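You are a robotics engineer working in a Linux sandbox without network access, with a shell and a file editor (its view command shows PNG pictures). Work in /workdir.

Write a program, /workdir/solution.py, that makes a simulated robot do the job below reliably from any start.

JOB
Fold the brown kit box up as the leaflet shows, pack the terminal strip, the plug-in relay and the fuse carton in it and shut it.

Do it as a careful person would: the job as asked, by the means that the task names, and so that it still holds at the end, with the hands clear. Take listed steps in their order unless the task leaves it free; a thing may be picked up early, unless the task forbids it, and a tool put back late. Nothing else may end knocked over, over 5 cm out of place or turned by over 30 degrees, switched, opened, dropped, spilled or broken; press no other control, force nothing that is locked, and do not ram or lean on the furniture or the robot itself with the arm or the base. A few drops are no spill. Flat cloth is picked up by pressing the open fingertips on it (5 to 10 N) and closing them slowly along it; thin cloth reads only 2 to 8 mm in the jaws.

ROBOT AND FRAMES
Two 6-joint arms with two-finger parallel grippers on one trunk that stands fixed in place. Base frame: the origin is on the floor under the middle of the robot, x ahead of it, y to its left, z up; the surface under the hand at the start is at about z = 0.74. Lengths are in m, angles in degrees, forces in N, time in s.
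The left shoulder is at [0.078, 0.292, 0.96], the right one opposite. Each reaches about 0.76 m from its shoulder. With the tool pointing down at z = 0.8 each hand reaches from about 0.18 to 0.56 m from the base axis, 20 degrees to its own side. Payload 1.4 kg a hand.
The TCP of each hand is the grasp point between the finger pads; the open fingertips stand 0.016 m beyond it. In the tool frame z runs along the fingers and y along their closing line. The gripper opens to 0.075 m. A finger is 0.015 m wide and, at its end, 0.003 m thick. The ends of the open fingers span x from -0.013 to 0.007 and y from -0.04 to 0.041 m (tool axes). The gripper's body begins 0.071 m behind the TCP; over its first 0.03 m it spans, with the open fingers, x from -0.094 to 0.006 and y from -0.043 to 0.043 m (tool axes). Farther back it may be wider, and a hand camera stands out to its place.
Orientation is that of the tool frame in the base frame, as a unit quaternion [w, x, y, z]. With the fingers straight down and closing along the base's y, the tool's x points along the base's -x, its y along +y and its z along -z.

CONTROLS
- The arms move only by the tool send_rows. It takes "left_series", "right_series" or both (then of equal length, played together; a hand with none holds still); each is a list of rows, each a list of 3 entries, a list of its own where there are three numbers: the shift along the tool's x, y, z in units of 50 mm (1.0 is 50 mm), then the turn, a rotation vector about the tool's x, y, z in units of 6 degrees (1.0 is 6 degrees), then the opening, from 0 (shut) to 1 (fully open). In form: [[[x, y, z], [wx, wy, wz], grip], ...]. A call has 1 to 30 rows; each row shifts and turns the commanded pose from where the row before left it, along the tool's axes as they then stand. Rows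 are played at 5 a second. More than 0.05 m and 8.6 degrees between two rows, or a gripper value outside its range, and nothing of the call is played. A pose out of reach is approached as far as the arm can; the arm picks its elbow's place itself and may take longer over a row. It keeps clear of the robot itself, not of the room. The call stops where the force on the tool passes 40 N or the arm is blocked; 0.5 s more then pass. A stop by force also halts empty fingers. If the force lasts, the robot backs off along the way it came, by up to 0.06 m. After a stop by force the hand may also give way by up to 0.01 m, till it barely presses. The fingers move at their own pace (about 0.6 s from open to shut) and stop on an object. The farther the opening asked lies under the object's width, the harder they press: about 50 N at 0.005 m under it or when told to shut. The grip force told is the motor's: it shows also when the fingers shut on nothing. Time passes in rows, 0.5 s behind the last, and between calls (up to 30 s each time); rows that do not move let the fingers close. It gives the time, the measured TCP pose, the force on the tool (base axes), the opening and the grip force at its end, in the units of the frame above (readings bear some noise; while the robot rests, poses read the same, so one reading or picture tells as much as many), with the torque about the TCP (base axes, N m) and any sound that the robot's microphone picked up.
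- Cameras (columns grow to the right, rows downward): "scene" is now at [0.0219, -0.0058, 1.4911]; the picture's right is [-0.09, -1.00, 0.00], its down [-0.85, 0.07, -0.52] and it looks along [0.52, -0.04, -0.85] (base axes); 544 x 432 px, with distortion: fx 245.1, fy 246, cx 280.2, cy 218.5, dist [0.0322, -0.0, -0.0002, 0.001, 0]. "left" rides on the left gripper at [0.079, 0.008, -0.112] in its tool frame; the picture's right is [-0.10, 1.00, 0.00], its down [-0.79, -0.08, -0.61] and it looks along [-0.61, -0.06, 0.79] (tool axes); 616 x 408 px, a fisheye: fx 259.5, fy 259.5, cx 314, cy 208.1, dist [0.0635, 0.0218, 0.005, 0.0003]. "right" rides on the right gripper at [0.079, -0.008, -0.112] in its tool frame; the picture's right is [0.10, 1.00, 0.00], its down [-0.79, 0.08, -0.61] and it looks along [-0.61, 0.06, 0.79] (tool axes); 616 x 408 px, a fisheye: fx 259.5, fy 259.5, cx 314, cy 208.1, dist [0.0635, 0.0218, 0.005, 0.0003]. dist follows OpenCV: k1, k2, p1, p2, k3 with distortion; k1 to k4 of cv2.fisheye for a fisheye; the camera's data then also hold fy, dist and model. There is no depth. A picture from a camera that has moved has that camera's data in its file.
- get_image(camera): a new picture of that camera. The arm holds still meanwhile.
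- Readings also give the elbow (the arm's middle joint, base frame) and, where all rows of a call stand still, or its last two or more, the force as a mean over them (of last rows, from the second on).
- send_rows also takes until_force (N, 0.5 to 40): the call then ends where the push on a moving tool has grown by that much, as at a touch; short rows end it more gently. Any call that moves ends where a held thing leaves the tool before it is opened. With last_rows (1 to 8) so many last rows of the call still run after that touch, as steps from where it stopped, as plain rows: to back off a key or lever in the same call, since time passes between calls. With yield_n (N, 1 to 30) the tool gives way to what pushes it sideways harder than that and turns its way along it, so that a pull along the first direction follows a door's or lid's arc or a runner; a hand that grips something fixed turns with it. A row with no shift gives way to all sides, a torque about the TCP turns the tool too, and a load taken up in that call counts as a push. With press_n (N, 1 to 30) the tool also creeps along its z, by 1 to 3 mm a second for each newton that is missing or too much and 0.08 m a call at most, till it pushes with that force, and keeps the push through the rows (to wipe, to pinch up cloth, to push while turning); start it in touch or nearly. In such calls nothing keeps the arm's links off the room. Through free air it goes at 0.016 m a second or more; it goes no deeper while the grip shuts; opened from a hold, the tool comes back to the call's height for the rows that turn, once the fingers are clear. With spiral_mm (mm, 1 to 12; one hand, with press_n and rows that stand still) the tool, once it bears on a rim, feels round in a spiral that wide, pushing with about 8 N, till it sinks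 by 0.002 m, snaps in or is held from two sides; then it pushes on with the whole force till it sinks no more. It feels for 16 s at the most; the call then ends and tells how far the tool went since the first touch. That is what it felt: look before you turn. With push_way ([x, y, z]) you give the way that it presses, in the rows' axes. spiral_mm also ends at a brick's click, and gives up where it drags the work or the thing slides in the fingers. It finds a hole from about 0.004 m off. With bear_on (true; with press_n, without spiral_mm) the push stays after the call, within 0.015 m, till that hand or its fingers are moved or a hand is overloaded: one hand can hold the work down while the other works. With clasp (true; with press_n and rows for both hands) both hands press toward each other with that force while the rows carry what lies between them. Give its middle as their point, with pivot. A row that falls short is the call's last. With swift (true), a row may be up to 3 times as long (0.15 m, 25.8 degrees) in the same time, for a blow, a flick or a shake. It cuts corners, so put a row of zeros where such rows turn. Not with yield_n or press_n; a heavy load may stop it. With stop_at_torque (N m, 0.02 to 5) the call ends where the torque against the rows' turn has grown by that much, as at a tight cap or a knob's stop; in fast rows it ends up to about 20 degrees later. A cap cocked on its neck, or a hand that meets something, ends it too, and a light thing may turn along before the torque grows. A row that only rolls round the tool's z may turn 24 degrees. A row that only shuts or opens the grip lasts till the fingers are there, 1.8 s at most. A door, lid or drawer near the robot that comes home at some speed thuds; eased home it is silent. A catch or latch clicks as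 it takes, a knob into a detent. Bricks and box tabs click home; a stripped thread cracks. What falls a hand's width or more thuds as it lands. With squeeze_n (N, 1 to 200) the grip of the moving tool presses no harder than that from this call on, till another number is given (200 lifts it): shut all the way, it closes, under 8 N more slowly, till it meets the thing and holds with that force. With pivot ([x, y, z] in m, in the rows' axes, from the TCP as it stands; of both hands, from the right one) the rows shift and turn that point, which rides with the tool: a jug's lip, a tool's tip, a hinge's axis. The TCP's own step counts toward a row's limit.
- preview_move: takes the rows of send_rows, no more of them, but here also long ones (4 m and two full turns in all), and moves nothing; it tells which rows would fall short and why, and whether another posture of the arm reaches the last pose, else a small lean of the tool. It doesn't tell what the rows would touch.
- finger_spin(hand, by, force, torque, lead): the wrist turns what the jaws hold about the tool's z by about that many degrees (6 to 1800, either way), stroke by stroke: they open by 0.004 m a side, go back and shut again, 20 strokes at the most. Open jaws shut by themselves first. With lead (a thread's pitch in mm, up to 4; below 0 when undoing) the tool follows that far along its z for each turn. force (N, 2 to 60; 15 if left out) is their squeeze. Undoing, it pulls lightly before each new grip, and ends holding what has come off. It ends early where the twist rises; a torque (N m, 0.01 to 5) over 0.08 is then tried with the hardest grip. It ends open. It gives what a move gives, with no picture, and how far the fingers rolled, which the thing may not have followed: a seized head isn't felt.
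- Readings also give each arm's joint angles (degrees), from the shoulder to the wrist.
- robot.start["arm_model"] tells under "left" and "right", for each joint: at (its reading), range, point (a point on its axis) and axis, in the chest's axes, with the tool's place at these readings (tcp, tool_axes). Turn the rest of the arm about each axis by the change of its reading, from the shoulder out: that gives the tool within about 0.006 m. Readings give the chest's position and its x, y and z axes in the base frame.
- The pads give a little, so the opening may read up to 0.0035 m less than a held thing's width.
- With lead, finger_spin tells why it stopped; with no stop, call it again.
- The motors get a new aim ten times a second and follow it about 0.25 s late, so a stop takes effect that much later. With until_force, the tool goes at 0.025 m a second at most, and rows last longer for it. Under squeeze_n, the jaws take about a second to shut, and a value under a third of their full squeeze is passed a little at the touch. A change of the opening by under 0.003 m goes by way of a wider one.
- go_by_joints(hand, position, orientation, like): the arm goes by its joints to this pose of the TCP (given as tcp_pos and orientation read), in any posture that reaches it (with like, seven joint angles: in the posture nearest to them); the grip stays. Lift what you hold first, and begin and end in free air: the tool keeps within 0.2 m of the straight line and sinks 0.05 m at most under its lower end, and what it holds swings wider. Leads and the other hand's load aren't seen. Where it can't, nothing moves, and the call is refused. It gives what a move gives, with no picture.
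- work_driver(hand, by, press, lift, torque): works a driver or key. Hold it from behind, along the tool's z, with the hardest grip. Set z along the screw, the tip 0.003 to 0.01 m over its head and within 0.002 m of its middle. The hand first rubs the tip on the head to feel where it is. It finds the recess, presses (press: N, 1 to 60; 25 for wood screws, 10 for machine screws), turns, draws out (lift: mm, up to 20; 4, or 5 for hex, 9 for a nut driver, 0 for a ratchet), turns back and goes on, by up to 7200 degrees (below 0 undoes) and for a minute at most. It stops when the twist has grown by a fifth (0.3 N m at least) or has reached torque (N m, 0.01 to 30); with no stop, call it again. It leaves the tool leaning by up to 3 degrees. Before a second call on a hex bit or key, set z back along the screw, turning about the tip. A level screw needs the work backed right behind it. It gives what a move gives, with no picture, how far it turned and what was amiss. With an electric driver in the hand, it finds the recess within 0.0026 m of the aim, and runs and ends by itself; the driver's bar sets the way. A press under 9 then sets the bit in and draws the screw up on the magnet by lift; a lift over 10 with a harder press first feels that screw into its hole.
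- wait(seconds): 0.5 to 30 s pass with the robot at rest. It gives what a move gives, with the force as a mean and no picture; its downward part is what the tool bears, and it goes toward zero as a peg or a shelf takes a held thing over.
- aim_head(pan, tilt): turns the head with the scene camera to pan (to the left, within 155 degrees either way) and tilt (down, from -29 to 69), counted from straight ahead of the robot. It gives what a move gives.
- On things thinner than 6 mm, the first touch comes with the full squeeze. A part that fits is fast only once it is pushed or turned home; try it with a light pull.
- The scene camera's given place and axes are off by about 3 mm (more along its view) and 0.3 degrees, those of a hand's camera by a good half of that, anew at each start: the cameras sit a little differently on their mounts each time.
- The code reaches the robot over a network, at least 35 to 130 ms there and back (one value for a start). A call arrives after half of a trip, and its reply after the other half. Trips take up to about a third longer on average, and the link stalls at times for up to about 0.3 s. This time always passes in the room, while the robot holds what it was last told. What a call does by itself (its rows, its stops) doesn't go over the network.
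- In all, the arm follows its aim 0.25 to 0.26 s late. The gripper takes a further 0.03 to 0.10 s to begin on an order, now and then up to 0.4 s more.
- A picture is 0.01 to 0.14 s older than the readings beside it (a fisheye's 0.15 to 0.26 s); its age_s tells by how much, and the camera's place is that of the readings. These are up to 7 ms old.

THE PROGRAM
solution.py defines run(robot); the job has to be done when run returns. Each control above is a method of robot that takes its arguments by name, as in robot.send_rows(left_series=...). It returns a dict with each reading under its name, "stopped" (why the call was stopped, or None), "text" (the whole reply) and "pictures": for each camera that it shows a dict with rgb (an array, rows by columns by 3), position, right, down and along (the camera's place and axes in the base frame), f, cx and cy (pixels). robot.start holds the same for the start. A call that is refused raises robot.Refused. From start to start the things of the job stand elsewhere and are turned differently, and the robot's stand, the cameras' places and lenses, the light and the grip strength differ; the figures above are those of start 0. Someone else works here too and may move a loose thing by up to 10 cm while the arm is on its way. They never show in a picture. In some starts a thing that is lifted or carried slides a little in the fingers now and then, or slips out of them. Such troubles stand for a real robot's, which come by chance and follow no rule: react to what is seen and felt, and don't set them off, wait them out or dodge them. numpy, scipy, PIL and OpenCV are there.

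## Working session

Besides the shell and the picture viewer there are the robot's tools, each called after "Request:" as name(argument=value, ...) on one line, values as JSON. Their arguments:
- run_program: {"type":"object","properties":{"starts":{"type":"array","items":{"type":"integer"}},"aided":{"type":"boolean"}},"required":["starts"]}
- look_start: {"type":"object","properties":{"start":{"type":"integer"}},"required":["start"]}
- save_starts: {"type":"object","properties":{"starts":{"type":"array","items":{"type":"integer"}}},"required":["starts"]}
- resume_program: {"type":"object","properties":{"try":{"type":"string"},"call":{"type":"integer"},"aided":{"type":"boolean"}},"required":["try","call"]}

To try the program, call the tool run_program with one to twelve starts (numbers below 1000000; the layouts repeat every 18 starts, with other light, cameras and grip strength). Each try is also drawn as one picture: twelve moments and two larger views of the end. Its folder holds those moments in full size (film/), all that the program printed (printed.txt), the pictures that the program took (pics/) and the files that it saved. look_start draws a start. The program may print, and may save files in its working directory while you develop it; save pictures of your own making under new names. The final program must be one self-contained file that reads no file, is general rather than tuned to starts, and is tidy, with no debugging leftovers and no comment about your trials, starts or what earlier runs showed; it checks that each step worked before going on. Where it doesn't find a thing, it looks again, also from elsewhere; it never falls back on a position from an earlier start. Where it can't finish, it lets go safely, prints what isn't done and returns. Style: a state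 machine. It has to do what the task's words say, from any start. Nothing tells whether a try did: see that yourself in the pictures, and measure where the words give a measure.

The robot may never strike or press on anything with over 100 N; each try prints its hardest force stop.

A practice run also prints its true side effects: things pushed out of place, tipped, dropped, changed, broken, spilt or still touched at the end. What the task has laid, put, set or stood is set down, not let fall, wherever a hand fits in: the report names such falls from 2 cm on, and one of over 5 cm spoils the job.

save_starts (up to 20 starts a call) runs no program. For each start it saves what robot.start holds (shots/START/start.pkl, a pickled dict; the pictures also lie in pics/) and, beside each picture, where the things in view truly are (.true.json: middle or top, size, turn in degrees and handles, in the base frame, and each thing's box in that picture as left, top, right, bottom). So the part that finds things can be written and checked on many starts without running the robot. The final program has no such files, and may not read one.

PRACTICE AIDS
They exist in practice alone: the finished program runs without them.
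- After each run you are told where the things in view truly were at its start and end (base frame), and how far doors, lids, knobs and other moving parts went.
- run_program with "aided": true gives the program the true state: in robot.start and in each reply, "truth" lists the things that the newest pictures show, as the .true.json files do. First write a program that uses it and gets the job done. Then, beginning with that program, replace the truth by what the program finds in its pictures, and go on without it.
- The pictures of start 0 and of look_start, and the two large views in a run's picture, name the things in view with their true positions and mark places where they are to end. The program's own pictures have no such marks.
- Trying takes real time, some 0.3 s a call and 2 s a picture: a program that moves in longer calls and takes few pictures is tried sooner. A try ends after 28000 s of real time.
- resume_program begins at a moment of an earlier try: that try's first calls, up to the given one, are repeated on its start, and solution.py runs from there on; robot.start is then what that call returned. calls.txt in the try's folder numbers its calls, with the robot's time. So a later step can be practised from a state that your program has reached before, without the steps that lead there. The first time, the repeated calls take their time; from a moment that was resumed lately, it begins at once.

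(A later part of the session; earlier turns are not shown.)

```bash
cd /workdir; cat src/head.py src/geom.py src/kin.py src/model.py src/camera.py
```

```text
"""Fold the kit box, pack the three parts in it and shut it.

The job is a state machine (class Job). Below it lie the skills (Folder, Packer, Closer), the paths and poses at the
box (Bench), the arm control (Rig) and the estimate of the box, the arms and the cameras (World).
All lengths are in mm, angles in degrees and forces in N.
"""
import re
from collections import namedtuple
from itertools import product

import cv2
import numpy as np
from scipy.ndimage import gaussian_filter, label, map_coordinates
from scipy.spatial.transform import Rotation

# ---------------------------------------------------------------- geometry

X, Y, Z = np.eye(3)


def unit(v):
    v = np.asarray(v, float)
    return v / (np.linalg.norm(v, axis=-1, keepdims=True) + 1e-12)


def turn(axis, angle):
    """Rotation matrix for a turn about an axis."""
    x, y, z = unit(axis)
    k = np.array([[0, -z, y], [z, 0, -x], [-y, x, 0]])
    a = np.radians(angle)
    return np.eye(3) + np.sin(a) * k + (1 - np.cos(a)) * k @ k


def from_rotvec(v):
    return turn(v, np.linalg.norm(v))


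def rotvec(R):
    return Rotation.from_matrix(R).as_rotvec(degrees=True)


def frame(R=np.eye(3), p=(0, 0, 0)):
    T = np.eye(4)
    T[:3, :3], T[:3, 3] = R, p
    return T


def inverse(T):
    return frame(T[:3, :3].T, -T[:3, :3].T @ T[:3, 3])


def about(point, axis, angle):
    """Rigid turn about the line through a point."""
    R = turn(axis, angle)
    return frame(R, point - R @ point)


def apply(T, points):
    return np.asarray(points, float) @ T[:3, :3].T + T[:3, 3]


def shifted(T, d):
    return frame(T[:3, :3], T[:3, 3] + d)


def blend(A, B, s):
    R = A[:3, :3] @ from_rotvec(s * rotvec(A[:3, :3].T @ B[:3, :3]))
    return frame(R, (1 - s) * A[:3, 3] + s * B[:3, 3])


def cosd(a):
    return np.cos(np.radians(a))


def sind(a):
    return np.sin(np.radians(a))


def heading(a):
    return np.array([cosd(a), sind(a)])


def wrap(a, period=360):
    return (a + period / 2) % period - period / 2


def pointing(lean, camera):
    """The tool's rotation when the hand leans by angles toward x and y and has its camera on the given side."""
    z = -unit([*np.tan(np.radians(lean)), 1])
    y = unit(np.cross(z, [*camera, 0]))
    return np.c_[np.cross(y, z), y, z]


def read_pose(reply, hand):
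    w, x, y, z = reply[hand + "_orientation"]
    return frame(Rotation.from_quat([x, y, z, w]).as_matrix(), 1000 * np.array(reply[hand + "_tcp_pos"]))


# ---------------------------------------------------------------- the arm's kinematics

JOINTS = [0, 1, 3, 4, 5, 6]
FINGER_REACH = 16.0
FULL_GAP = 75.0


class Chain:
    """Forward and inverse kinematics of one arm, from the robot's own description."""

    def __init__(self, start, hand):
        model = start["arm_model"][hand]
        chest = 1000 * np.array(start["chest position"])
        self.side = 1 if hand == "left" else -1
        self.at = np.array(model["at"])[JOINTS]
        self.limits = np.array(model["range"])[JOINTS]
        self.points = 1000 * np.array(model["point"])[JOINTS] + chest
        self.axes = unit(np.array(model["axis"])[JOINTS])
        u, _, vt = np.linalg.svd(np.array(model["tool_axes"]).T)
        self.tool = frame(u @ vt, 1000 * np.array(model["tcp"]) + chest)
        points, _, tool = self.links([0, 0, 90, 0, 90, 0])
        self.column = np.array([*points[0][:2], points[1][2]])
        self.shoulder_offset = points[1][0] - points[0][0]
        self.upper = points[2][2] - points[1][2]
        fore = points[3] - points[2]
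        self.fore, self.fore_bend = np.hypot(fore[0], fore[2]), np.degrees(np.arctan2(fore[2], fore[0]))
        self.wrist_offset = points[4][0] - points[3][0]
        self.wrist = apply(inverse(tool), [points[4][0], points[5][1], points[5][2]])

    def links(self, q):
        """Joint points, joint axes and the tool's pose at joint angles q."""
        T, points, axes = np.eye(4), [], []
        for point, axis, angle in zip(self.points, self.axes, q - self.at):
            points.append(apply(T, point))
            axes.append(T[:3, :3] @ axis)
            T = T @ about(point, axis, angle)
        return np.array(points), np.array(axes), T @ self.tool

    def solve(self, T):
        """Joint angles for a tool pose, and the least room (degrees) that they leave to any limit."""
        w = apply(T, self.wrist) - self.column
        yaw = np.degrees(np.arctan2(w[1], w[0]))
        R = turn(Z, -yaw) @ T[:3, :3]
        swing = np.degrees(np.arcsin(np.clip(R[1, 2], -1, 1)))
        pitch = np.degrees(np.arctan2(-R[2, 2], R[0, 2]))
        rest = turn(Z, -swing) @ turn(Y, -pitch) @ R
        roll = np.degrees(np.arctan2(rest[2, 1], rest[1, 1]))
        out = np.hypot(w[0], w[1]) - self.shoulder_offset - self.wrist_offset * cosd(pitch)
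        up = w[2] + self.wrist_offset * sind(pitch)
        c = (out ** 2 + up ** 2 - self.upper ** 2 - self.fore ** 2) / (2 * self.upper * self.fore)
        bend = np.degrees(np.arccos(np.clip(c, -1, 1)))
        lean = np.degrees(np.arctan2(out, up) - np.arctan2(self.fore * sind(bend), self.upper + self.fore * cosd(bend)))
        elbow = bend + self.fore_bend
        q = np.array([-self.side * yaw, lean, elbow, pitch - lean - elbow + 90, 90 + self.side * swing, -self.side * roll])
        room = min((q - self.limits[:, 0]).min(), (self.limits[:, 1] - q).min(), bend - 10 - 200 * max(c - 1, 0))
        return q, room


# ---------------------------------------------------------------- the blank

# Box frame: origin under the middle of the floor panel, u across, v toward the lid, z up.
CARD = 2.8
SIDE_U, WALL_V, EAR_V, WING_U = 91.4, 81.5, 78.2, 87.0
TOP_V, INNER_V, LID_V, FLAP_V = 129.6, 136.3, 129.7, 282.7
SIDE_EDGE, WING_EDGE, INNER_EDGE, FLAP_EDGE = 139.5, 127.1, 182.5, 321.6


def mirrored(half):
    return half + [(-u, v) for u, v in half[::-1]]


def blank_panels():
    """name: (parent, hinge point, hinge axis, outline) in the flat blank."""
    panels = {
        "floor": (None, None, None, mirrored([(SIDE_U, -WALL_V), (SIDE_U, -EAR_V), (SIDE_U, EAR_V), (SIDE_U, WALL_V)])),
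        "front": ("floor", (0, -WALL_V), -X, mirrored([(92.8, -TOP_V), (92.8, -86), (SIDE_U, -WALL_V)])),
        "top": ("front", (0, -TOP_V), -X, mirrored([(88.7, -INNER_V), (88.7, -TOP_V)])),
        "inner": ("top", (0, -INNER_V), -X, mirrored([(33.5, -INNER_EDGE), (35.5, -185.4), (67.5, -185.4), (69.5, -INNER_EDGE),
                                                      (85.8, -INNER_EDGE), (88.7, -INNER_V)])),
        "back": ("floor", (0, WALL_V), X, mirrored([(SIDE_U, WALL_V), (SIDE_U, LID_V)])),
        "lid": ("back", (0, LID_V), X, mirrored([(WING_U, LID_V), (WING_U, 135), (WING_U, 276), (WING_U, FLAP_V)])),
        "flap": ("lid", (0, FLAP_V), X, mirrored([(82.3, FLAP_V), (70.8, FLAP_EDGE)])),
    }
    for s in (1, -1):
        parts = {
            "side": ("floor", (SIDE_U, 0), -s * Y, [(SIDE_U, -EAR_V), (SIDE_EDGE, -EAR_V), (SIDE_EDGE, EAR_V), (SIDE_U, EAR_V)]),
            "front ear": (("side", s), (0, -EAR_V), -X, [(94.8, -138.2), (127.4, -138.2), (137.7, -118.2), (137.7, -EAR_V), (94.8, -EAR_V)]),
            "back ear": (("side", s), (0, EAR_V), X, [(94.8, EAR_V), (137.7, EAR_V), (137.7, 113.2), (127.4, 133.2), (94.8, 133.2)]),
            "wing": ("lid", (WING_U, 0), -s * Y, [(WING_U, 135), (95, 137.3), (104.3, 143.3), (115.5, 157.3), (WING_EDGE, 179),
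                                                  (WING_EDGE, 260), (WING_U, 276)]),
        }
        for name, (parent, (u, v), axis, outline) in parts.items():
            panels[name, s] = (parent, (s * u, v), axis, [(s * a, b) for a, b in outline[::s]])
    return panels


PANELS = blank_panels()
CREASES = [name for name in PANELS if name != "floor"]
SLOTS = [[(s * u, v) for u, v in [(33, -77.4), (33, -72.8), (69, -72.8), (69, -77.4)][::s]] for s in (1, -1)]


def carries(crease, name):
    return name is not None and (name == crease or carries(crease, PANELS[name][0]))


CARRIES = {crease: np.array([carries(crease, name) for name in PANELS]) for crease in CREASES}


def riding(creases):
    """Which panels ride on any of the creases."""
    return np.any([np.zeros(len(PANELS), bool)] + [CARRIES[crease] for crease in creases], 0)


def panel_frames(angles):
    """For each panel, the map from the flat blank to the box frame."""
    frames = {"floor": np.eye(4)}
    for name in CREASES:
        parent, (u, v), axis, _ = PANELS[name]
        frames[name] = frames[parent] @ about(np.array([u, v, CARD / 2]), axis, angles.get(name, 0.0))
    return frames


def edge_samples(spacing=5.0):
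    """Points along all panel edges: panel index, place in the flat blank, direction along the edge."""
    index, places, tangents = [], [], []
    for i, name in enumerate(PANELS):
        for outline in [PANELS[name][3]] + (SLOTS if name == "floor" else []):
            for a, b in zip(np.array(outline, float), np.roll(outline, -1, 0)):
                length = np.linalg.norm(b - a)
                count = int(round((length - 3) / spacing)) if length > 7 else 0
                for k in range(count):
                    index.append(i)
                    places.append([*(a + unit(b - a) * (1.5 + (length - 3) * (k + 0.5) / count)), 0])
                    tangents.append([*unit(b - a), 0])
    return np.array(index), np.array(places), np.array(tangents)


EDGE_PANEL, EDGE_PLACE, EDGE_ALONG = edge_samples()


def inside(outline, points):
    """Which of the points lie within a polygon."""
    a = np.array(outline, float)
    b = np.roll(a, -1, 0)
    x, y = points[:, :1], points[:, 1:2]
    spans = (a[:, 1] > y) != (b[:, 1] > y)
    cross = a[:, 0] + (y - a[:, 1]) * (b[:, 0] - a[:, 0]) / (b[:, 1] - a[:, 1] + 1e-12)
    return (spans & (x < cross)).sum(1) % 2 == 1


def cast(frames, eye, points):
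    """For rays from the eye through points: the first panel hit (-1: none), how far (1: at the point), on which face."""
    hit, depth, face = np.full(len(points), -1), np.full(len(points), np.inf), np.zeros(len(points))
    for i, name in enumerate(PANELS):
        back = inverse(frames[name])
        e, d = apply(back, eye), (points - eye) @ back[:3, :3].T
        for height in (0.0, CARD):
            t = (height - e[2]) / np.where(abs(d[:, 2]) < 1e-9, 1e-9, d[:, 2])
            k = np.flatnonzero((t > 0) & (t < depth))
            at = e + t[k, None] * d[k]
            on = inside(PANELS[name][3], at)
            if name == "floor":
                on &= ~(inside(SLOTS[0], at) | inside(SLOTS[1], at))
            k = k[on]
            hit[k], depth[k], face[k] = i, t[k], np.sign(e[2] - CARD / 2)
    return hit, depth, face


# ---------------------------------------------------------------- pictures

class Picture:
    """One picture with its lens and its camera's reported pose."""

    def __init__(self, data):
        self.rgb = np.asarray(data["rgb"], float)
        self.fisheye = data["model"] == "fisheye"
        self.focal = np.array([data["f"], data["fy"]])
        self.centre = np.array([data["cx"], data["cy"]])
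        self.dist = np.array(data["dist"], float)
        u, _, vt = np.linalg.svd(np.stack([data["right"], data["down"], data["along"]], 1))
        self.pose = frame(u @ vt, 1000 * np.array(data["position"]))
        self.smooth = gaussian_filter(self.rgb, (0.7, 0.7, 0))
        self.usable = np.zeros(self.rgb.shape[:2], np.uint8)
        self.usable[3:-3, 3:-3] = 1
        if self.fisheye:
            rows, cols = np.indices(self.usable.shape)
            self.usable[np.hypot(cols - self.centre[0], rows - self.centre[1]) > 1.14 * self.focal[0]] = 0
        self.framed = self.usable.copy()

    def pixels(self, points):
        """Pixels of points given in the camera's frame."""
        k, xy = self.dist, points[..., :2]
        if self.fisheye:
            r = np.linalg.norm(xy, axis=-1, keepdims=True) + 1e-9
            t = np.minimum(np.arctan2(r, points[..., 2:]), 1.6)
            return self.centre + self.focal * xy / r * t * np.polyval([k[3], k[2], k[1], k[0], 1], t * t)
        xy = xy / np.maximum(points[..., 2:], 1.0)
        r2 = np.sum(xy * xy, -1, keepdims=True)
        skew = 2 * xy * (xy @ k[[3, 2]])[..., None] + r2 * k[[3, 2]]
        return self.centre + self.focal * (xy * np.polyval([k[4], k[1], k[0], 1], r2) + skew)

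    def rays(self, pixels):
        """Unit rays, in the camera's frame, through pixels."""
        K = np.array([[self.focal[0], 0, self.centre[0]], [0, self.focal[1], self.centre[1]], [0, 0, 1]])
        undistort = cv2.fisheye.undistortPoints if self.fisheye else cv2.undistortPoints
        xy = undistort(np.array(pixels, float).reshape(-1, 1, 2), K, self.dist)[:, 0]
        return unit(np.c_[xy, np.ones(len(xy))])

    def sample(self, pixels):
        where = [pixels[..., 1], pixels[..., 0]]
        return np.stack([map_coordinates(self.smooth[..., c], where, order=1, mode="nearest") for c in range(3)], -1)

    def sees(self, pixels, past_arms=False):
        mask = self.framed if past_arms else self.usable
        return map_coordinates(mask, [pixels[..., 1], pixels[..., 0]], order=0) > 0
```

```bash
cd /workdir; cat src/track0.py src/world.py src/find.py
```

```text
# ---------------------------------------------------------------- edge tracking

def box_points(x, y, z):
    return np.array([(a, b, c) for a in x for b in y for c in z], float)


def hand_parts(gap):
    """Convex parts of a hand in the tool frame."""
    # Cross-sections of a finger: z, x of its back edge, thickness there and at its front edge.
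    rings = [(16, -7, 3, 3), (-10, -29, 5, 9), (-32, -53, 6, 17), (-52, -92, 8, 27), (-64, -92, 8, 27)]
    parts = [box_points((-94, 6), (-46, 46), (-84, -64)), box_points((-90, -14), (-30, 30), (-200, -84))]
    for sign in (1, -1):
        corners = np.array([[(x, sign * (gap / 2 + y), z) for x, y in ((x0, 0), (x0, t0), (6, 0), (6, t1))] for z, x0, t0, t1 in rings])
        parts += [corners[i:i + 2].reshape(-1, 3) for i in range(len(rings) - 1)]
    return parts


TRUNK_FRONT, TRUNK_TOP = 150.0, 880.0
TRUNK = box_points((0, TRUNK_FRONT + 8), (-400, 400), (TRUNK_TOP - 100, TRUNK_TOP))
CAMERA_PARTS = [box_points((66, 104), (-24, 24), (-136, -98)), box_points((-14, 70), (-14, 14), (-120, -106))]


def blot(picture, eye, parts, margin):
    """Mark the pixels covered by convex parts as unusable."""
    for part in parts:
        a, b = np.triu_indices(len(part), 1)
        points = apply(inverse(eye), np.concatenate([part[a] + s * (part[b] - part[a]) for s in (0, 0.33, 0.67, 1)]))
        points = points[points[:, 2] > 0.2 * np.linalg.norm(points, axis=1)]
        if len(points) > 2:
            hull = cv2.convexHull(np.round(picture.pixels(points)).astype(np.int32))
            cv2.fillConvexPoly(picture.usable, hull, 0)
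            cv2.polylines(picture.usable, [hull], True, 0, 2 * margin)


def visible_edges(picture, eye, angles):
    """The model's edge points that a camera at `eye` (box frame) should see."""
    frames = panel_frames(angles)
    F = np.array([frames[name] for name in PANELS])[EDGE_PANEL]
    R, normal = F[:, :3, :3], F[:, :3, 2]
    low = np.einsum("nij,nj->ni", R, EDGE_PLACE) + F[:, :3, 3]
    along = np.einsum("nij,nj->ni", R, EDGE_ALONG)
    outward = np.cross(along, normal)
    ray = unit(low - eye[:3, 3])
    facing = -np.sign(np.sum(ray * normal, 1))
    lit_rim = (np.sum(ray * outward, 1) < 0) & (outward[:, 2] > 0.3)
    height = CARD * ((facing > 0) ^ lit_rim)
    points = low + height[:, None] * normal
    across = unit(np.cross(along, ray))
    across *= np.sign(np.sum(across * outward, 1))[:, None]
    pixel = np.linalg.norm(points - eye[:3, 3], axis=1, keepdims=True) / picture.focal[0]
    own, own_depth, own_face = cast(frames, eye[:3, 3], points - 1.5 * pixel * across)
    other, other_depth, other_face = cast(frames, eye[:3, 3], points + 1.5 * pixel * across)
    far, _, _ = cast(frames, eye[:3, 3], points + 3.0 * pixel * across)
    clear = (own == EDGE_PANEL) & (abs(np.sum(ray * normal, 1)) > 0.1)
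    outline = clear & (other < 0) & (far < 0)
    normals = np.array([frames[name][:3, 2] for name in PANELS])
    shade = abs(normals[other][:, 2] * other_face - normal[:, 2] * facing)
    inner = clear & (other >= 0) & (other == far) & (shade > 0.4) & (other_depth > 0.97)
    k = np.flatnonzero(outline | inner)
    return dict(k=k, points=points[k], along=along[k], across=across[k], outline=outline[k], frames=frames,
                darker=np.sign(normal[k, 2] * facing[k] - normals[other[k]][:, 2] * other_face[k]))


def find_edges(picture, eye, edges, reach):
    """Search across each model edge for the picture's edge: pixel normals, offsets and strengths."""
    back = inverse(eye)
    at = picture.pixels(apply(back, edges["points"]))
    t = unit(picture.pixels(apply(back, edges["points"] + edges["along"])) - at)
    n = np.c_[t[:, 1], -t[:, 0]]
    n *= np.sign(np.sum(n * (picture.pixels(apply(back, edges["points"] + edges["across"])) - at), 1))[:, None]
    s = np.arange(-reach - 1.5, reach + 1.6, 0.5)
    line = at[:, None] + s[None, :, None] * n[:, None]
    colour = picture.sample(line)
    red, brown = colour[..., 0], colour[..., 0] - colour[..., 2]
    value = np.where(edges["outline"][:, None], 0.4 * red + brown, edges["darker"][:, None] * red)
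    drop = value[:, :-4] - value[:, 4:]
    seen = picture.sees(line)
    drop[~(seen[:, :-4] & seen[:, 4:])] = 0
    s = s[2:-2]
    best = 1 + np.argmax((drop * np.exp(-0.5 * (s / reach) ** 2))[:, 1:-1], 1)
    rows = np.arange(len(best))
    a, b, c = drop[rows, best - 1], drop[rows, best], drop[rows, best + 1]
    offset = s[best] + 0.5 * np.clip(0.5 * (a - c) / np.minimum(a - 2 * b + c, -1e-6), -1, 1)
    return n, offset, b, picture.sees(at)


# ---------------------------------------------------------------- what is known of the box, the arms and the cameras

TABLE_Z = 740.0
HANDS = ("left", "right")
BOX, HEAD = slice(0, 3), slice(3, 9)
OFFSET = {"left": slice(9, 15), "right": slice(15, 21)}
PLAY = {"left": slice(21, 27), "right": slice(27, 33)}
MOUNT = {"left": slice(33, 36), "right": slice(36, 39)}
CREASE = {name: 39 + i for i, name in enumerate(CREASES)}
PLAY_SPREAD = np.array([0.25, 0.2, 0.3, 0.35, 0.3, 0.3])


class World:
    """A Kalman filter over the box's place, its crease angles and the errors of the arms and cameras."""

    def __init__(self, start):
        self.chains = {hand: Chain(start, hand) for hand in HANDS}
        self.mounts = {hand: inverse(read_pose(start, hand)) @ Picture(start["pictures"][hand]).pose for hand in HANDS}
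        self.x = np.zeros(39 + len(CREASES))
        spread = np.full(len(self.x), 0.05)
        spread[HEAD] = [0.3, 0.3, 0.3, 4, 4, 5]
        for hand in HANDS:
            spread[OFFSET[hand]] = [0.8, 1.0, 1.5, 2.5, 2.5, 2.5]
            spread[PLAY[hand]] = PLAY_SPREAD
            spread[MOUNT[hand]] = [1.0, 1.0, 0.5]
        self.cov = np.diag(spread ** 2)

    def reset(self, index, value, spread):
        self.x[index] = value
        self.cov[index, :] = self.cov[:, index] = 0
        k = np.arange(len(self.x))[index]
        self.cov[k, k] = np.square(spread)

    def loosen(self, shift, yaw):
        """Allow for the box having moved."""
        self.cov[BOX, BOX] += np.diag(np.square([shift, shift, yaw]))

    def expect(self, name, angle, spread=0.05):
        self.reset(CREASE[name], angle, spread)

    def doubt(self, names, spread):
        """Allow for creases having turned."""
        for name in names:
            self.cov[CREASE[name], CREASE[name]] += spread ** 2

    def angle(self, name):
        return self.x[CREASE[name]]

    def angles(self, x=None):
        return {name: (self.x if x is None else x)[i] for name, i in CREASE.items()}

    def box(self, x=None):
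        a, b, yaw = (self.x if x is None else x)[BOX]
        return frame(turn(Z, yaw), (a, b, TABLE_Z))

    def error(self, hand, q, x=None):
        """The rigid map from the pose that is read at joint angles q to the true pose."""
        x = self.x if x is None else x
        chain = self.chains[hand]
        return chain.links(q + x[OFFSET[hand]] + x[PLAY[hand]])[2] @ inverse(chain.links(q)[2])

    def tool(self, hand, reply, x=None):
        return self.error(hand, np.array(reply[hand + "_joint angles"])[JOINTS], x) @ read_pose(reply, hand)

    def eye(self, camera, picture, reply, x=None):
        """A camera's true pose in the base frame."""
        x = self.x if x is None else x
        if camera == "scene":
            return picture.pose @ frame(from_rotvec(x[HEAD][:3]), x[HEAD][3:])
        q = np.array(reply[camera + "_joint angles"])[JOINTS]
        return self.error(camera, q, x) @ shifted(picture.pose, read_pose(reply, camera)[:3, :3] @ x[MOUNT[camera]])

    def hide_arms(self, camera, picture, reply):
        eye = self.eye(camera, picture, reply)
        blot(picture, eye, [TRUNK], 1)
        for hand in HANDS:
            parts = hand_parts(1000 * reply[hand + "_finger_gap"])
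            if hand == camera:
                blot(picture, self.mounts[hand], parts, 4)
                continue
            tool = self.tool(hand, reply)
            joints = self.chains[hand].links(np.array(reply[hand + "_joint angles"])[JOINTS])[0]
            cube = box_points(*[(-30, 30)] * 3)
            parts = [apply(tool, part) for part in parts + CAMERA_PARTS]
            parts += [np.vstack([a + cube, b + cube]) for a, b in zip(joints[1:4], joints[2:5])]
            blot(picture, eye, parts, 3)

    def support(self, camera, picture, reply, angles):
        """How well a picture bears out the panels that would ride on some creases at these angles."""
        eye = inverse(self.box()) @ self.eye(camera, picture, reply)
        edges = visible_edges(picture, eye, {**self.angles(), **angles})
        _, _, strengths, seen = find_edges(picture, eye, edges, 1.5)
        return np.sum(np.clip(strengths[seen & riding(angles)[EDGE_PANEL[edges["k"]]]] / 20, 0, 1) - 0.45)

    def track(self, camera, picture, reply, reaches=(12, 8, 5, 3, 3), skip=()):
        """Fit the state to a picture's edges, but for the panels that ride on the creases to skip.
        Gives the share of the model's edges that it found."""
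        if camera != "scene":
            self.reset(PLAY[camera], 0, PLAY_SPREAD)
        own = [HEAD] if camera == "scene" else [OFFSET[camera], PLAY[camera], MOUNT[camera]]
        rigid = np.concatenate([np.arange(len(self.x))[s] for s in [BOX] + own])
        prior = np.linalg.inv(self.cov)
        x = self.x.copy()
        for reach in reaches:
            eye = inverse(self.box(x)) @ self.eye(camera, picture, reply, x)
            edges = visible_edges(picture, eye, self.angles(x))
            normals, offsets, strengths, seen = find_edges(picture, eye, edges, reach)
            seen &= ~riding(skip)[EDGE_PANEL[edges["k"]]]
            k = seen & (strengths > 6)
            points, offsets, panel = edges["points"][k], offsets[k], EDGE_PANEL[edges["k"][k]]
            local = apply(inverse(eye), points)
            slope = np.stack([np.sum((picture.pixels(local + 0.1 * a) - picture.pixels(local)) * normals[k], 1) * 10 for a in np.eye(3)], 1)
            J = np.zeros((len(points), len(x)))
            for i in rigid:
                y = x.copy()
                y[i] += 0.01
                moved = apply(inverse(self.eye(camera, picture, reply, y)) @ self.box(y), points)
                J[:, i] = np.sum((moved - local) * slope, 1) * 100
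            for name, i in CREASE.items():
                parent, (u, v), axis, _ = PANELS[name]
                F = edges["frames"][parent]
                motion = np.radians(np.cross(F[:3, :3] @ axis, points - apply(F, [u, v, CARD / 2]))) @ eye[:3, :3]
                J[:, i] = np.sum(motion * slope, 1) * CARRIES[name][panel]
            step = np.zeros(len(x))
            for _ in range(6):
                misses = offsets - J @ step
                weights = 1 / (1 + (4 * misses / reach) ** 2) / (0.5 * reach) ** 2
                information = J.T @ (J * weights[:, None]) + prior
                step = np.linalg.solve(information, J.T @ (weights * offsets) + prior @ (self.x - x))
            x += step
        self.x, self.cov = x, np.linalg.inv(information)
        return np.sum(abs(misses) < 1.2) / max(seen.sum(), 1)


# ---------------------------------------------------------------- finding the box, the parts and the free table

PART_HEIGHT = 21.0
STRIP, RELAY, CARTON = "terminal strip", "plug-in relay", "fuse carton"
PART_SIZE = {STRIP: (90, 28), RELAY: (46, 28), CARTON: (70, 42)}
COLOURED_SIZE = {STRIP: (90, 28), RELAY: (35, 28), CARTON: (70, 42)}
Sighting = namedtuple("Sighting", "place yaw fit")


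def rectangle(place, yaw, size):
    return place + np.array([(1, 1), (-1, 1), (-1, -1), (1, -1)]) * size / 2 @ [heading(yaw), heading(yaw + 90)]


def hull(points):
    return cv2.convexHull(np.asarray(points, np.float32))


class TopView:
    """A picture laid onto a level plane, as a grid with x down its rows and y along them."""

    def __init__(self, picture, eye, height, step, middle=(460, 0), size=(680, 1280)):
        self.eye, self.step, self.height = eye[:3, 3], step, TABLE_Z + height
        self.corner = np.array(middle) - np.array(size) / 2
        self.places = self.corner + step * np.moveaxis(np.indices([int(s / step) for s in size]), 0, -1)
        local = apply(inverse(eye), np.dstack([self.places, np.full(self.places.shape[:2], self.height)]))
        pixels = picture.pixels(local)
        self.framed = picture.sees(pixels, past_arms=True) & (unit(local)[..., 2] > 0.35)
        self.seen = self.framed & picture.sees(pixels)
        self.rgb = picture.sample(pixels)
        self.shares = self.rgb / (self.rgb.sum(-1, keepdims=True) + 20)

    def shadow(self, points):
        """Where points of the room show in the view."""
        return self.eye[:2] + (points[:, :2] - self.eye[:2]) * (self.eye[2] - self.height) / (self.eye[2] - points[:, 2:])

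    def brownness(self):
        brown = self.shares[..., 0] - self.shares[..., 2]
        return np.clip((brown - np.percentile(brown[self.seen], 30) - 0.1) / 0.05, -1, 1) * self.seen

    def find_box(self, box, angles, turns):
        """Match the box's outline, turned by any of these angles: its place and yaw, and the share that matches."""
        frames, brown, half, best = panel_frames(angles), self.brownness().astype(np.float32), int(370 / self.step), (-1, None)
        outlines = [apply(box @ frames[name], [(u, v, 0) for u, v in PANELS[name][3]]) for name in PANELS]
        yaw = np.degrees(np.arctan2(box[1, 0], box[0, 0]))
        for angle in turns:
            shape = np.zeros((2 * half + 1,) * 2, np.uint8)
            for outline in outlines:
                cells = (self.shadow(apply(about(box[:3, 3], Z, angle), outline)) - box[:2, 3]) / self.step + half
                cv2.fillPoly(shape, [np.round(cells[:, ::-1]).astype(np.int32)], 1)
            pattern = 2.0 * shape - cv2.dilate(shape, np.ones((9, 9), np.uint8))
            match = cv2.filter2D(brown, -1, pattern / abs(pattern).sum(), borderType=cv2.BORDER_CONSTANT)
            if match.max() > best[0]:
                best = match.max(), [*self.places.reshape(-1, 2)[match.argmax()], yaw + angle]
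        return best[1], best[0]

    def blobs(self, name):
        """The places covered by each patch that has a part's colours."""
        r, g, b = np.moveaxis(self.shares, -1, 0)
        seed = {STRIP: b - np.maximum(r, g) - 0.13, RELAY: r - g - 0.2, CARTON: g - np.maximum(r, b) - 0.045}[name] > 0
        seed &= self.framed
        patches, count = label(cv2.dilate(seed.astype(np.uint8), np.ones((int(9 / self.step) | 1,) * 2, np.uint8)))
        for i in range(1, count + 1):
            patch = seed & (patches == i)
            if patch.sum() * self.step ** 2 < 90:
                continue
            if name == CARTON:
                near = self.framed & (np.linalg.norm(self.places - self.places[patch].mean(0), axis=-1) < 55)
                white = near & (self.rgb[..., 2] > 0.76 * np.percentile(self.rgb[near, 2], 93))
                joined = label(cv2.dilate((patch | white).astype(np.uint8), np.ones((3, 3), np.uint8)))[0]
                patch |= white & np.isin(joined, joined[patch])
            yield self.places[patch]

    def find_part(self, name):
        """The best match of a part's outline among the patches of its colour. The view lies at the part's top."""
        best = Sighting(None, 0, 0)
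        for places in self.blobs(name):
            outline = hull(places)
            moments = cv2.moments(outline)
            if not moments["m00"]:
                continue
            middle = np.array([moments["m10"], moments["m01"]]) / moments["m00"]
            foot = self.shadow(np.array([[*middle, self.height - PART_HEIGHT]]))[0] - middle
            foot *= 0.3 if name == CARTON else 1
            for yaw in range(0, 180, 3):
                top = rectangle(middle - foot / 2, yaw, COLOURED_SIZE[name])
                model = hull(np.vstack([top, top + foot]))
                common = cv2.intersectConvexConvex(outline, model)[0]
                fit = common / (moments["m00"] + cv2.contourArea(model) - common)
                if fit > best.fit:
                    best = Sighting(middle - foot / 2, yaw, fit)
        return best


class Table:
    """What the head camera has seen of the table: where it ends, and where the leaflet stands."""

    def __init__(self, view, loose):
        """`loose` marks the cells that the blank and the parts cover."""
        self.view = view
        x, y = np.moveaxis(view.places, -1, 0)
        light = view.rgb.sum(-1)
        brown = view.shares[..., 0] - view.shares[..., 2]
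        middle = view.seen & ~loose & (abs(x - 420) < 120) & (abs(y) < 450)
        other = (light > 1.6 * np.median(light[middle])) | (brown > np.median(brown[middle]) + 0.045)
        self.barred = cv2.morphologyEx((view.seen & ~loose & other).astype(np.uint8), cv2.MORPH_OPEN, np.ones((3, 3))) > 0
        ahead = abs(y[0]) < 330
        beyond = (self.barred[:, ahead].sum(1) > 0.4 * (view.seen & ~loose)[:, ahead].sum(1) + 5) & (x[:, 0] < 340)
        self.near_edge = x[beyond, 0].max(initial=120) + 30
        self.foot = np.where(self.barred & (x > 480) & (abs(y) < 450), x, 2000).min(0)

    def room(self, place):
        """How far a place lies from the table's edges and the leaflet."""
        return min(np.linalg.norm(self.view.places[self.barred] - place, axis=1).min(initial=999) - 15, place[0] - self.near_edge)

    def headroom(self, points):
        """How far points of the room stay in front of the leaning leaflet."""
        foot = np.interp(points[:, 1], self.view.places[0, :, 1], self.foot)
        return (foot + 0.55 * (points[:, 2] - TABLE_Z) - points[:, 0]).min()
```

```bash
cd /workdir; cat src/rig.py src/bench.py
```

```text
# ---------------------------------------------------------------- moving the arms

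STIFFNESS = np.radians([80, 80, 80, 10, 10, 10])  # N m a degree, for each joint
NO_LOAD = np.zeros(6)
MOST_GIVE = 76.0  # a command that leads the tool by much more counts as a blocked arm
TIP = FINGER_REACH * Z
HAND_BALLS = np.array([(-37, 0, -62, 76), (90, 0, -120, 28), (-44, 0, -166, 40)])  # middles and radii, in the tool frame


class Setback(Exception):
    """A step did not go as planned."""


def load_at(force, tip=TIP):
    """A force (base axes) that the hand exerts at a point of the tool."""
    return np.r_[force, tip]


def row_count(start, end):
    step = inverse(start) @ end
    return int(1 + max(np.linalg.norm(step[:3, 3]) / 49, np.linalg.norm(rotvec(step[:3, :3])) / 8.5))


def rows_between(start, end, gap, count):
    steps = [inverse(blend(start, end, i / count)) @ blend(start, end, (i + 1) / count) for i in range(count)]
    return [[(step[:3, 3] / 50).tolist(), (rotvec(step[:3, :3]) / 6).tolist(), float(gap / FULL_GAP)] for step in steps]


class Arm:
    """What has been asked of one arm, and how far its joints trail their command either way."""

    def __init__(self, pose):
        self.command, self.aim, self.gap, self.load = pose, pose, FULL_GAP, NO_LOAD
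        self.jaws, self.way = FULL_GAP, np.zeros(6)
        self.drag = np.array([0.35, 0.65, 0.5, 0.5, 0.45, 0.42]) * [[1], [1]]


class Rig:
    """The robot, driven in true poses of the base frame, with the joints' give and friction allowed for.
    A path is a list of keys, and a key is a pose, a gap and a load."""

    def __init__(self, robot):
        self.robot, self.reply = robot, robot.start
        self.world = World(robot.start)
        self.arms = {hand: Arm(read_pose(robot.start, hand)) for hand in HANDS}
        self.clicks = 0

    def tool(self, hand):
        return self.world.tool(hand, self.reply)

    def gap(self, hand):
        return 1000 * self.reply[hand + "_finger_gap"]

    def joints(self, hand):
        return self.world.chains[hand].solve(read_pose(self.reply, hand))[0]

    def joints_for(self, hand, pose):
        """The joint readings at which the tool truly has this pose."""
        return self.world.chains[hand].solve(pose)[0] - self.world.x[OFFSET[hand]] - self.world.x[PLAY[hand]]

    def ease(self, hand, pose):
        """The least room that a pose leaves: to a joint's limit, to the stretched arm and to the trunk."""
        q, room = self.world.chains[hand].solve(pose)
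        balls = apply(pose, HAND_BALLS[:, :3])
        trunk = np.hypot(np.maximum(balls[:, 0] - TRUNK_FRONT, 0), np.maximum(balls[:, 2] - TRUNK_TOP, 0)) - HAND_BALLS[:, 3]
        return min(room, q[2] - 35, trunk.min() / 2)

    def commands(self, hand, path):
        """The commanded poses and openings that take a hand along a path."""
        arm, chain = self.arms[hand], self.world.chains[hand]
        commands, last = [], self.joints(hand)
        for pose, gap, load in path:
            q = self.joints_for(hand, pose)
            moves = abs(q - last) > 0.08
            arm.way, last = np.where(moves, np.sign(q - last), arm.way), np.where(moves, q, last)
            points, axes, tool = chain.links(q)
            give = np.cross(axes, apply(tool, load[3:]) - points) @ load[:3] / 1000 / STIFFNESS
            give /= max(1, np.linalg.norm(chain.links(q + give)[2][:3, 3] - tool[:3, 3]) / MOST_GIVE)
            q = np.clip(q + give + np.where(arm.way > 0, arm.drag[0], -arm.drag[1]), *(chain.limits + [0.5, -0.5]).T)
            # The gripper opens on its way to a change of under 3 mm, so none is asked of it.
            gap = path[-1][1] if abs(gap - path[-1][1]) <= 3.2 else gap
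            arm.jaws = gap if abs(gap - arm.jaws) > 3.2 or gap in (0, FULL_GAP) else arm.jaws
            commands.append((chain.links(q)[2], arm.jaws))
        arm.aim, arm.gap, arm.load = path[-1]
        return commands

    def note(self, reply):
        self.reply = reply
        self.clicks += str(reply.get("heard")).count("click")

    def play(self, paths, rest=0, carrying=False, **options):
        """Move hands along their paths together. Card that shifts in the jaws ends a call, which is then taken up again."""
        commands = {hand: self.commands(hand, path) for hand, path in paths.items()}
        count, done = max(map(len, commands.values())) + rest, 0
        while done < count:
            series, reached = {hand + "_series": [] for hand in paths}, []
            while done < count and len(reached) < 26:
                goals = {hand: commands[hand][min(done, len(commands[hand]) - 1)] for hand in paths}
                parts = max(row_count(self.arms[hand].command, goals[hand][0]) for hand in paths)
                for hand, (pose, gap) in goals.items():
                    series[hand + "_series"] += rows_between(self.arms[hand].command, pose, gap, parts)
                    self.arms[hand].command = pose
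                done += 1
                reached += [done] * parts
            self.note(self.robot.send_rows(**series, **options))
            stop = self.reply["stopped"]
            if stop or "out of reach" in self.reply["text"]:
                for hand in paths:
                    self.arms[hand].command = read_pose(self.reply, hand)
                row = re.search(r"row (\d+).*held thing left", stop or "")
                if carrying or not row:
                    for hand in paths:
                        self.arms[hand].aim, self.arms[hand].load = self.tool(hand), NO_LOAD
                    raise Setback(stop or "a pose is out of reach")
                done = min(reached[min(int(row[1]), len(reached)) - 1], count - 1)

    def route(self, hand, poses, gap, pace=40.0):
        """A path through free air: the fingertips go straight, and the wrist turns within its limits."""
        chain, last, path = self.world.chains[hand], self.arms[hand].aim, []
        for pose in poses:
            q0, q1, a, b = chain.solve(last)[0], chain.solve(pose)[0], apply(last, TIP), apply(pose, TIP)
            count = int(1 + max(np.linalg.norm(b - a) / pace, abs(q1 - q0)[4:].max() / 7, np.linalg.norm(pose[:3, 2] - last[:3, 2]) / 0.1))
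            for s in np.arange(1, count + 1) / count:
                R = chain.links(q0 + s * (q1 - q0))[2][:3, :3]
                path.append((frame(R, a + s * (b - a) - R @ TIP), gap, NO_LOAD))
            last = pose
        return path

    def travel(self, hand, *poses, gap=None, pace=40.0, **options):
        self.play({hand: self.route(hand, poses, self.arms[hand].gap if gap is None else gap, pace)}, **options)

    def miss(self, hand):
        """How far the fingertips are from their aim."""
        return apply(self.arms[hand].aim, TIP) - apply(self.tool(hand), TIP)

    def settle(self, hand, **options):
        """In free air, work off what friction leaves between the tool and its aim, and learn that friction."""
        arm = self.arms[hand]
        for _ in range(4):
            if np.linalg.norm(self.miss(hand)) < 1.2:
                break
            short = (self.joints_for(hand, arm.aim) - self.joints(hand)) * arm.way
            arm.drag = np.clip(arm.drag + 0.5 * short * [arm.way > 0, arm.way < 0], 0.1, 1.6)
            self.play({hand: [(arm.aim, arm.gap, arm.load)]}, rest=1, **options)

    def wait(self, seconds):
        self.note(self.robot.wait(seconds=seconds))

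    def picture(self, camera):
        """A new picture, taken at rest, with the arms in it marked."""
        self.wait(0.5)
        picture = Picture(self.robot.get_image(camera=camera)["pictures"][camera])
        self.world.hide_arms(camera, picture, self.reply)
        return picture

    def top_view(self, camera, picture, *grid):
        return TopView(picture, self.world.eye(camera, picture, self.reply), *grid)


# ---------------------------------------------------------------- poses and paths at the box

TIP_HALF = np.array([5.0, 3.0])
A, V = np.eye(2)
STATION_Y = 50.0


def with_gap(key, gap):
    return key[0], gap, key[2]


def moved(key, by):
    return shifted(key[0], by), key[1], key[2]


class Bench:
    """Hand paths in work coordinates: a toward the robot, v toward the lid, z up, from the middle of the box's floor.
    The fore hand is the one at the front wall's end of the blank, the aft hand the one at the lid's end."""

    def __init__(self, rig, table):
        self.rig, self.world, self.table = rig, rig.world, table
        self.near = 1 if self.world.box()[0, 0] < 0 else -1
        self.fore, self.aft = HANDS[::self.near]
        self.own = {self.fore: -V, self.aft: V}
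        self.mirror = np.array([self.near, 1, 1])
        self.outer_x = max(400.0, table.near_edge + 155)

    def station(self, x):
        """The box's place and yaw for work at this distance from the robot."""
        return np.array([x, STATION_Y * self.near, 90 + 90 * self.near])

    def key(self, tip, lean, camera, gap=0.0, finger=(0, 0), force=(0, 0, 0)):
        """A pose, gap and load. The hand leans by angles toward a and v and has its camera on the given side.
        `tip` is the lowest point of the fingertips' middle, or of the finger on the given side."""
        R = pointing(self.mirror[:2] * lean, self.mirror[:2] * camera)
        point = np.array([0, np.sign(R[:2, 1] @ (self.mirror[:2] * finger)) * gap / 2, FINGER_REACH])
        place = self.mirror * tip + Z * (abs(R[2, :2]) @ TIP_HALF) - R @ point
        box = self.world.box()
        return box @ frame(R, place), gap, load_at(box[:3, :3] @ (self.mirror * force), point)

    def path(self, hand, keys, pace):
        arm = self.rig.arms[hand]
        last, path = (arm.aim, arm.gap, arm.load), []
        for pose, gap, load in keys:
            far = np.linalg.norm(apply(pose, load[3:]) - apply(last[0], load[3:])) / pace
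            turned = np.linalg.norm(rotvec(last[0][:3, :3].T @ pose[:3, :3])) / min(7.0, 2 + pace / 2)
            count = int(np.ceil(max(far, turned, np.linalg.norm(load[:3] - last[2][:3]) / 6, 0.5)))
            for s in np.arange(1, count + 1) / count:
                path.append((blend(last[0], pose, s), last[1] + s * (gap - last[1]), last[2] + s * (load - last[2])))
            last = (pose, gap, load)
        return path

    def go(self, hand, *keys, pace=30.0, **options):
        self.rig.play({hand: self.path(hand, keys, pace)}, **options)

    def go_both(self, keys, pace=30.0, **options):
        self.rig.play({hand: self.path(hand, keys[hand], pace) for hand in keys}, **options)

    def standby(self, hand, v=None, gap=FULL_GAP):
        """A key above the hand's own end of the blank."""
        v = (-150 if hand == self.fore else 270) if v is None else v
        return self.key((0, v, 110), 15 * self.own[hand], self.own[hand], gap)

    def stand_by(self, *hands):
        self.rig.play({hand: self.rig.route(hand, [self.standby(hand)[0]], FULL_GAP) for hand in hands or HANDS})

    def look(self, hand):
        """Bring a hand to rest and fit the box to its picture."""
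        self.rig.settle(hand)
        self.world.loosen(1, 0.4)
        if self.world.track(hand, self.rig.picture(hand), self.rig.reply) < 0.3:
            raise Setback("the box is not where it was")

    def gauge(self, hand, name, low, high):
        """After a touch: find the box again, and a crease's angle within these bounds."""
        world, picture = self.world, self.rig.picture(hand)
        world.loosen(8, 3)
        world.track(hand, picture, self.rig.reply, (20, 12, 8, 5, 3), skip=[name])
        best = max(range(low, high + 1, 2), key=lambda angle: world.support(hand, picture, self.rig.reply, {name: angle}))
        world.expect(name, best, 2)
        world.track(hand, picture, self.rig.reply, (4, 3, 3))
        return world.angle(name)

    def find_again(self, hand):
        """After a touch that may have moved the box."""
        self.world.loosen(10, 3)
        if self.world.track(hand, self.rig.picture(hand), self.rig.reply, (24, 16, 10, 6, 4, 3, 3)) < 0.3:
            raise Setback("the box is not where it was")

    def shift(self, goal, pins=None):
        """Slide the box to a place and yaw under the shut fingers of both hands. A pin is a place on the card and
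        the side of the hand's camera."""
        pins = pins or {self.fore: ((0, -20), unit(0.7 * A - V)), self.aft: ((0, 206), unit(0.7 * A + V))}
        end = frame(turn(Z, goal[2]), (*goal[:2], TABLE_Z))

        def keys(box, *heights, force=0):
            move = box @ inverse(self.world.box())
            drag = lambda at: unit(apply(end, self.mirror * [*at, 0]) - apply(self.world.box(), self.mirror * [*at, 0]))
            return {hand: [(move @ self.key((*at, z), 10 * self.own[hand], camera)[0], 0, load_at(force * (0.5 * drag(at) - Z)))
                           for z in heights] for hand, (at, camera) in pins.items()}

        self.rig.play({hand: self.rig.route(hand, [above[0][0]], 0) for hand, above in keys(self.world.box(), 90).items()})
        self.look(self.aft)
        start = self.world.box()
        self.go_both(keys(start, 10))
        self.go_both(keys(start, 2), pace=4)
        self.go_both(keys(blend(start, end, 0.03), CARD, force=6), pace=4)
        steps = [keys(blend(start, end, s), CARD, force=6) for s in (0.25, 0.5, 0.75, 1)]
        self.go_both({hand: [step[hand][0] for step in steps] for hand in HANDS}, pace=8)
        self.go_both(keys(end, CARD, 90))
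        self.world.reset(BOX, goal, [6, 6, 3])
        self.stand_by()
        self.find_again(self.fore)

    def stands_at(self, x):
        off = self.world.x[BOX] - self.station(x)
        return abs(off[0]) < 12 and abs(off[1]) < 20 and abs(wrap(off[2])) < 5

    def take_station(self, x):
        for _ in range(3):
            if self.stands_at(x):
                return
            self.shift(self.station(x))
        raise Setback("the box does not slide to its place")


class Hinge:
    """Keys for a hand whose jaws lie across a crease: x runs from the crease inward, and a positive lean is inward.
    The tilt is along the crease, toward the camera's side."""

    def __init__(self, bench, origin, inward, camera, tilt=0):
        self.bench, self.origin, self.inward, self.camera, self.tilt = bench, np.array(origin), inward, camera, tilt

    def key(self, side, x, z, lean, gap, push=0.0, lift=0.0):
        along = np.degrees(np.arctan2(sind(self.tilt), cosd(self.tilt) * cosd(lean)))
        return self.bench.key((*(self.origin + x * self.inward), z), lean * self.inward + along * self.camera,
                              self.camera, gap, side * self.inward, (*(push * self.inward), lift))

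    def outer(self, *place):
        return self.key(-1, *place)

    def inner(self, *place):
        return self.key(1, *place)
```

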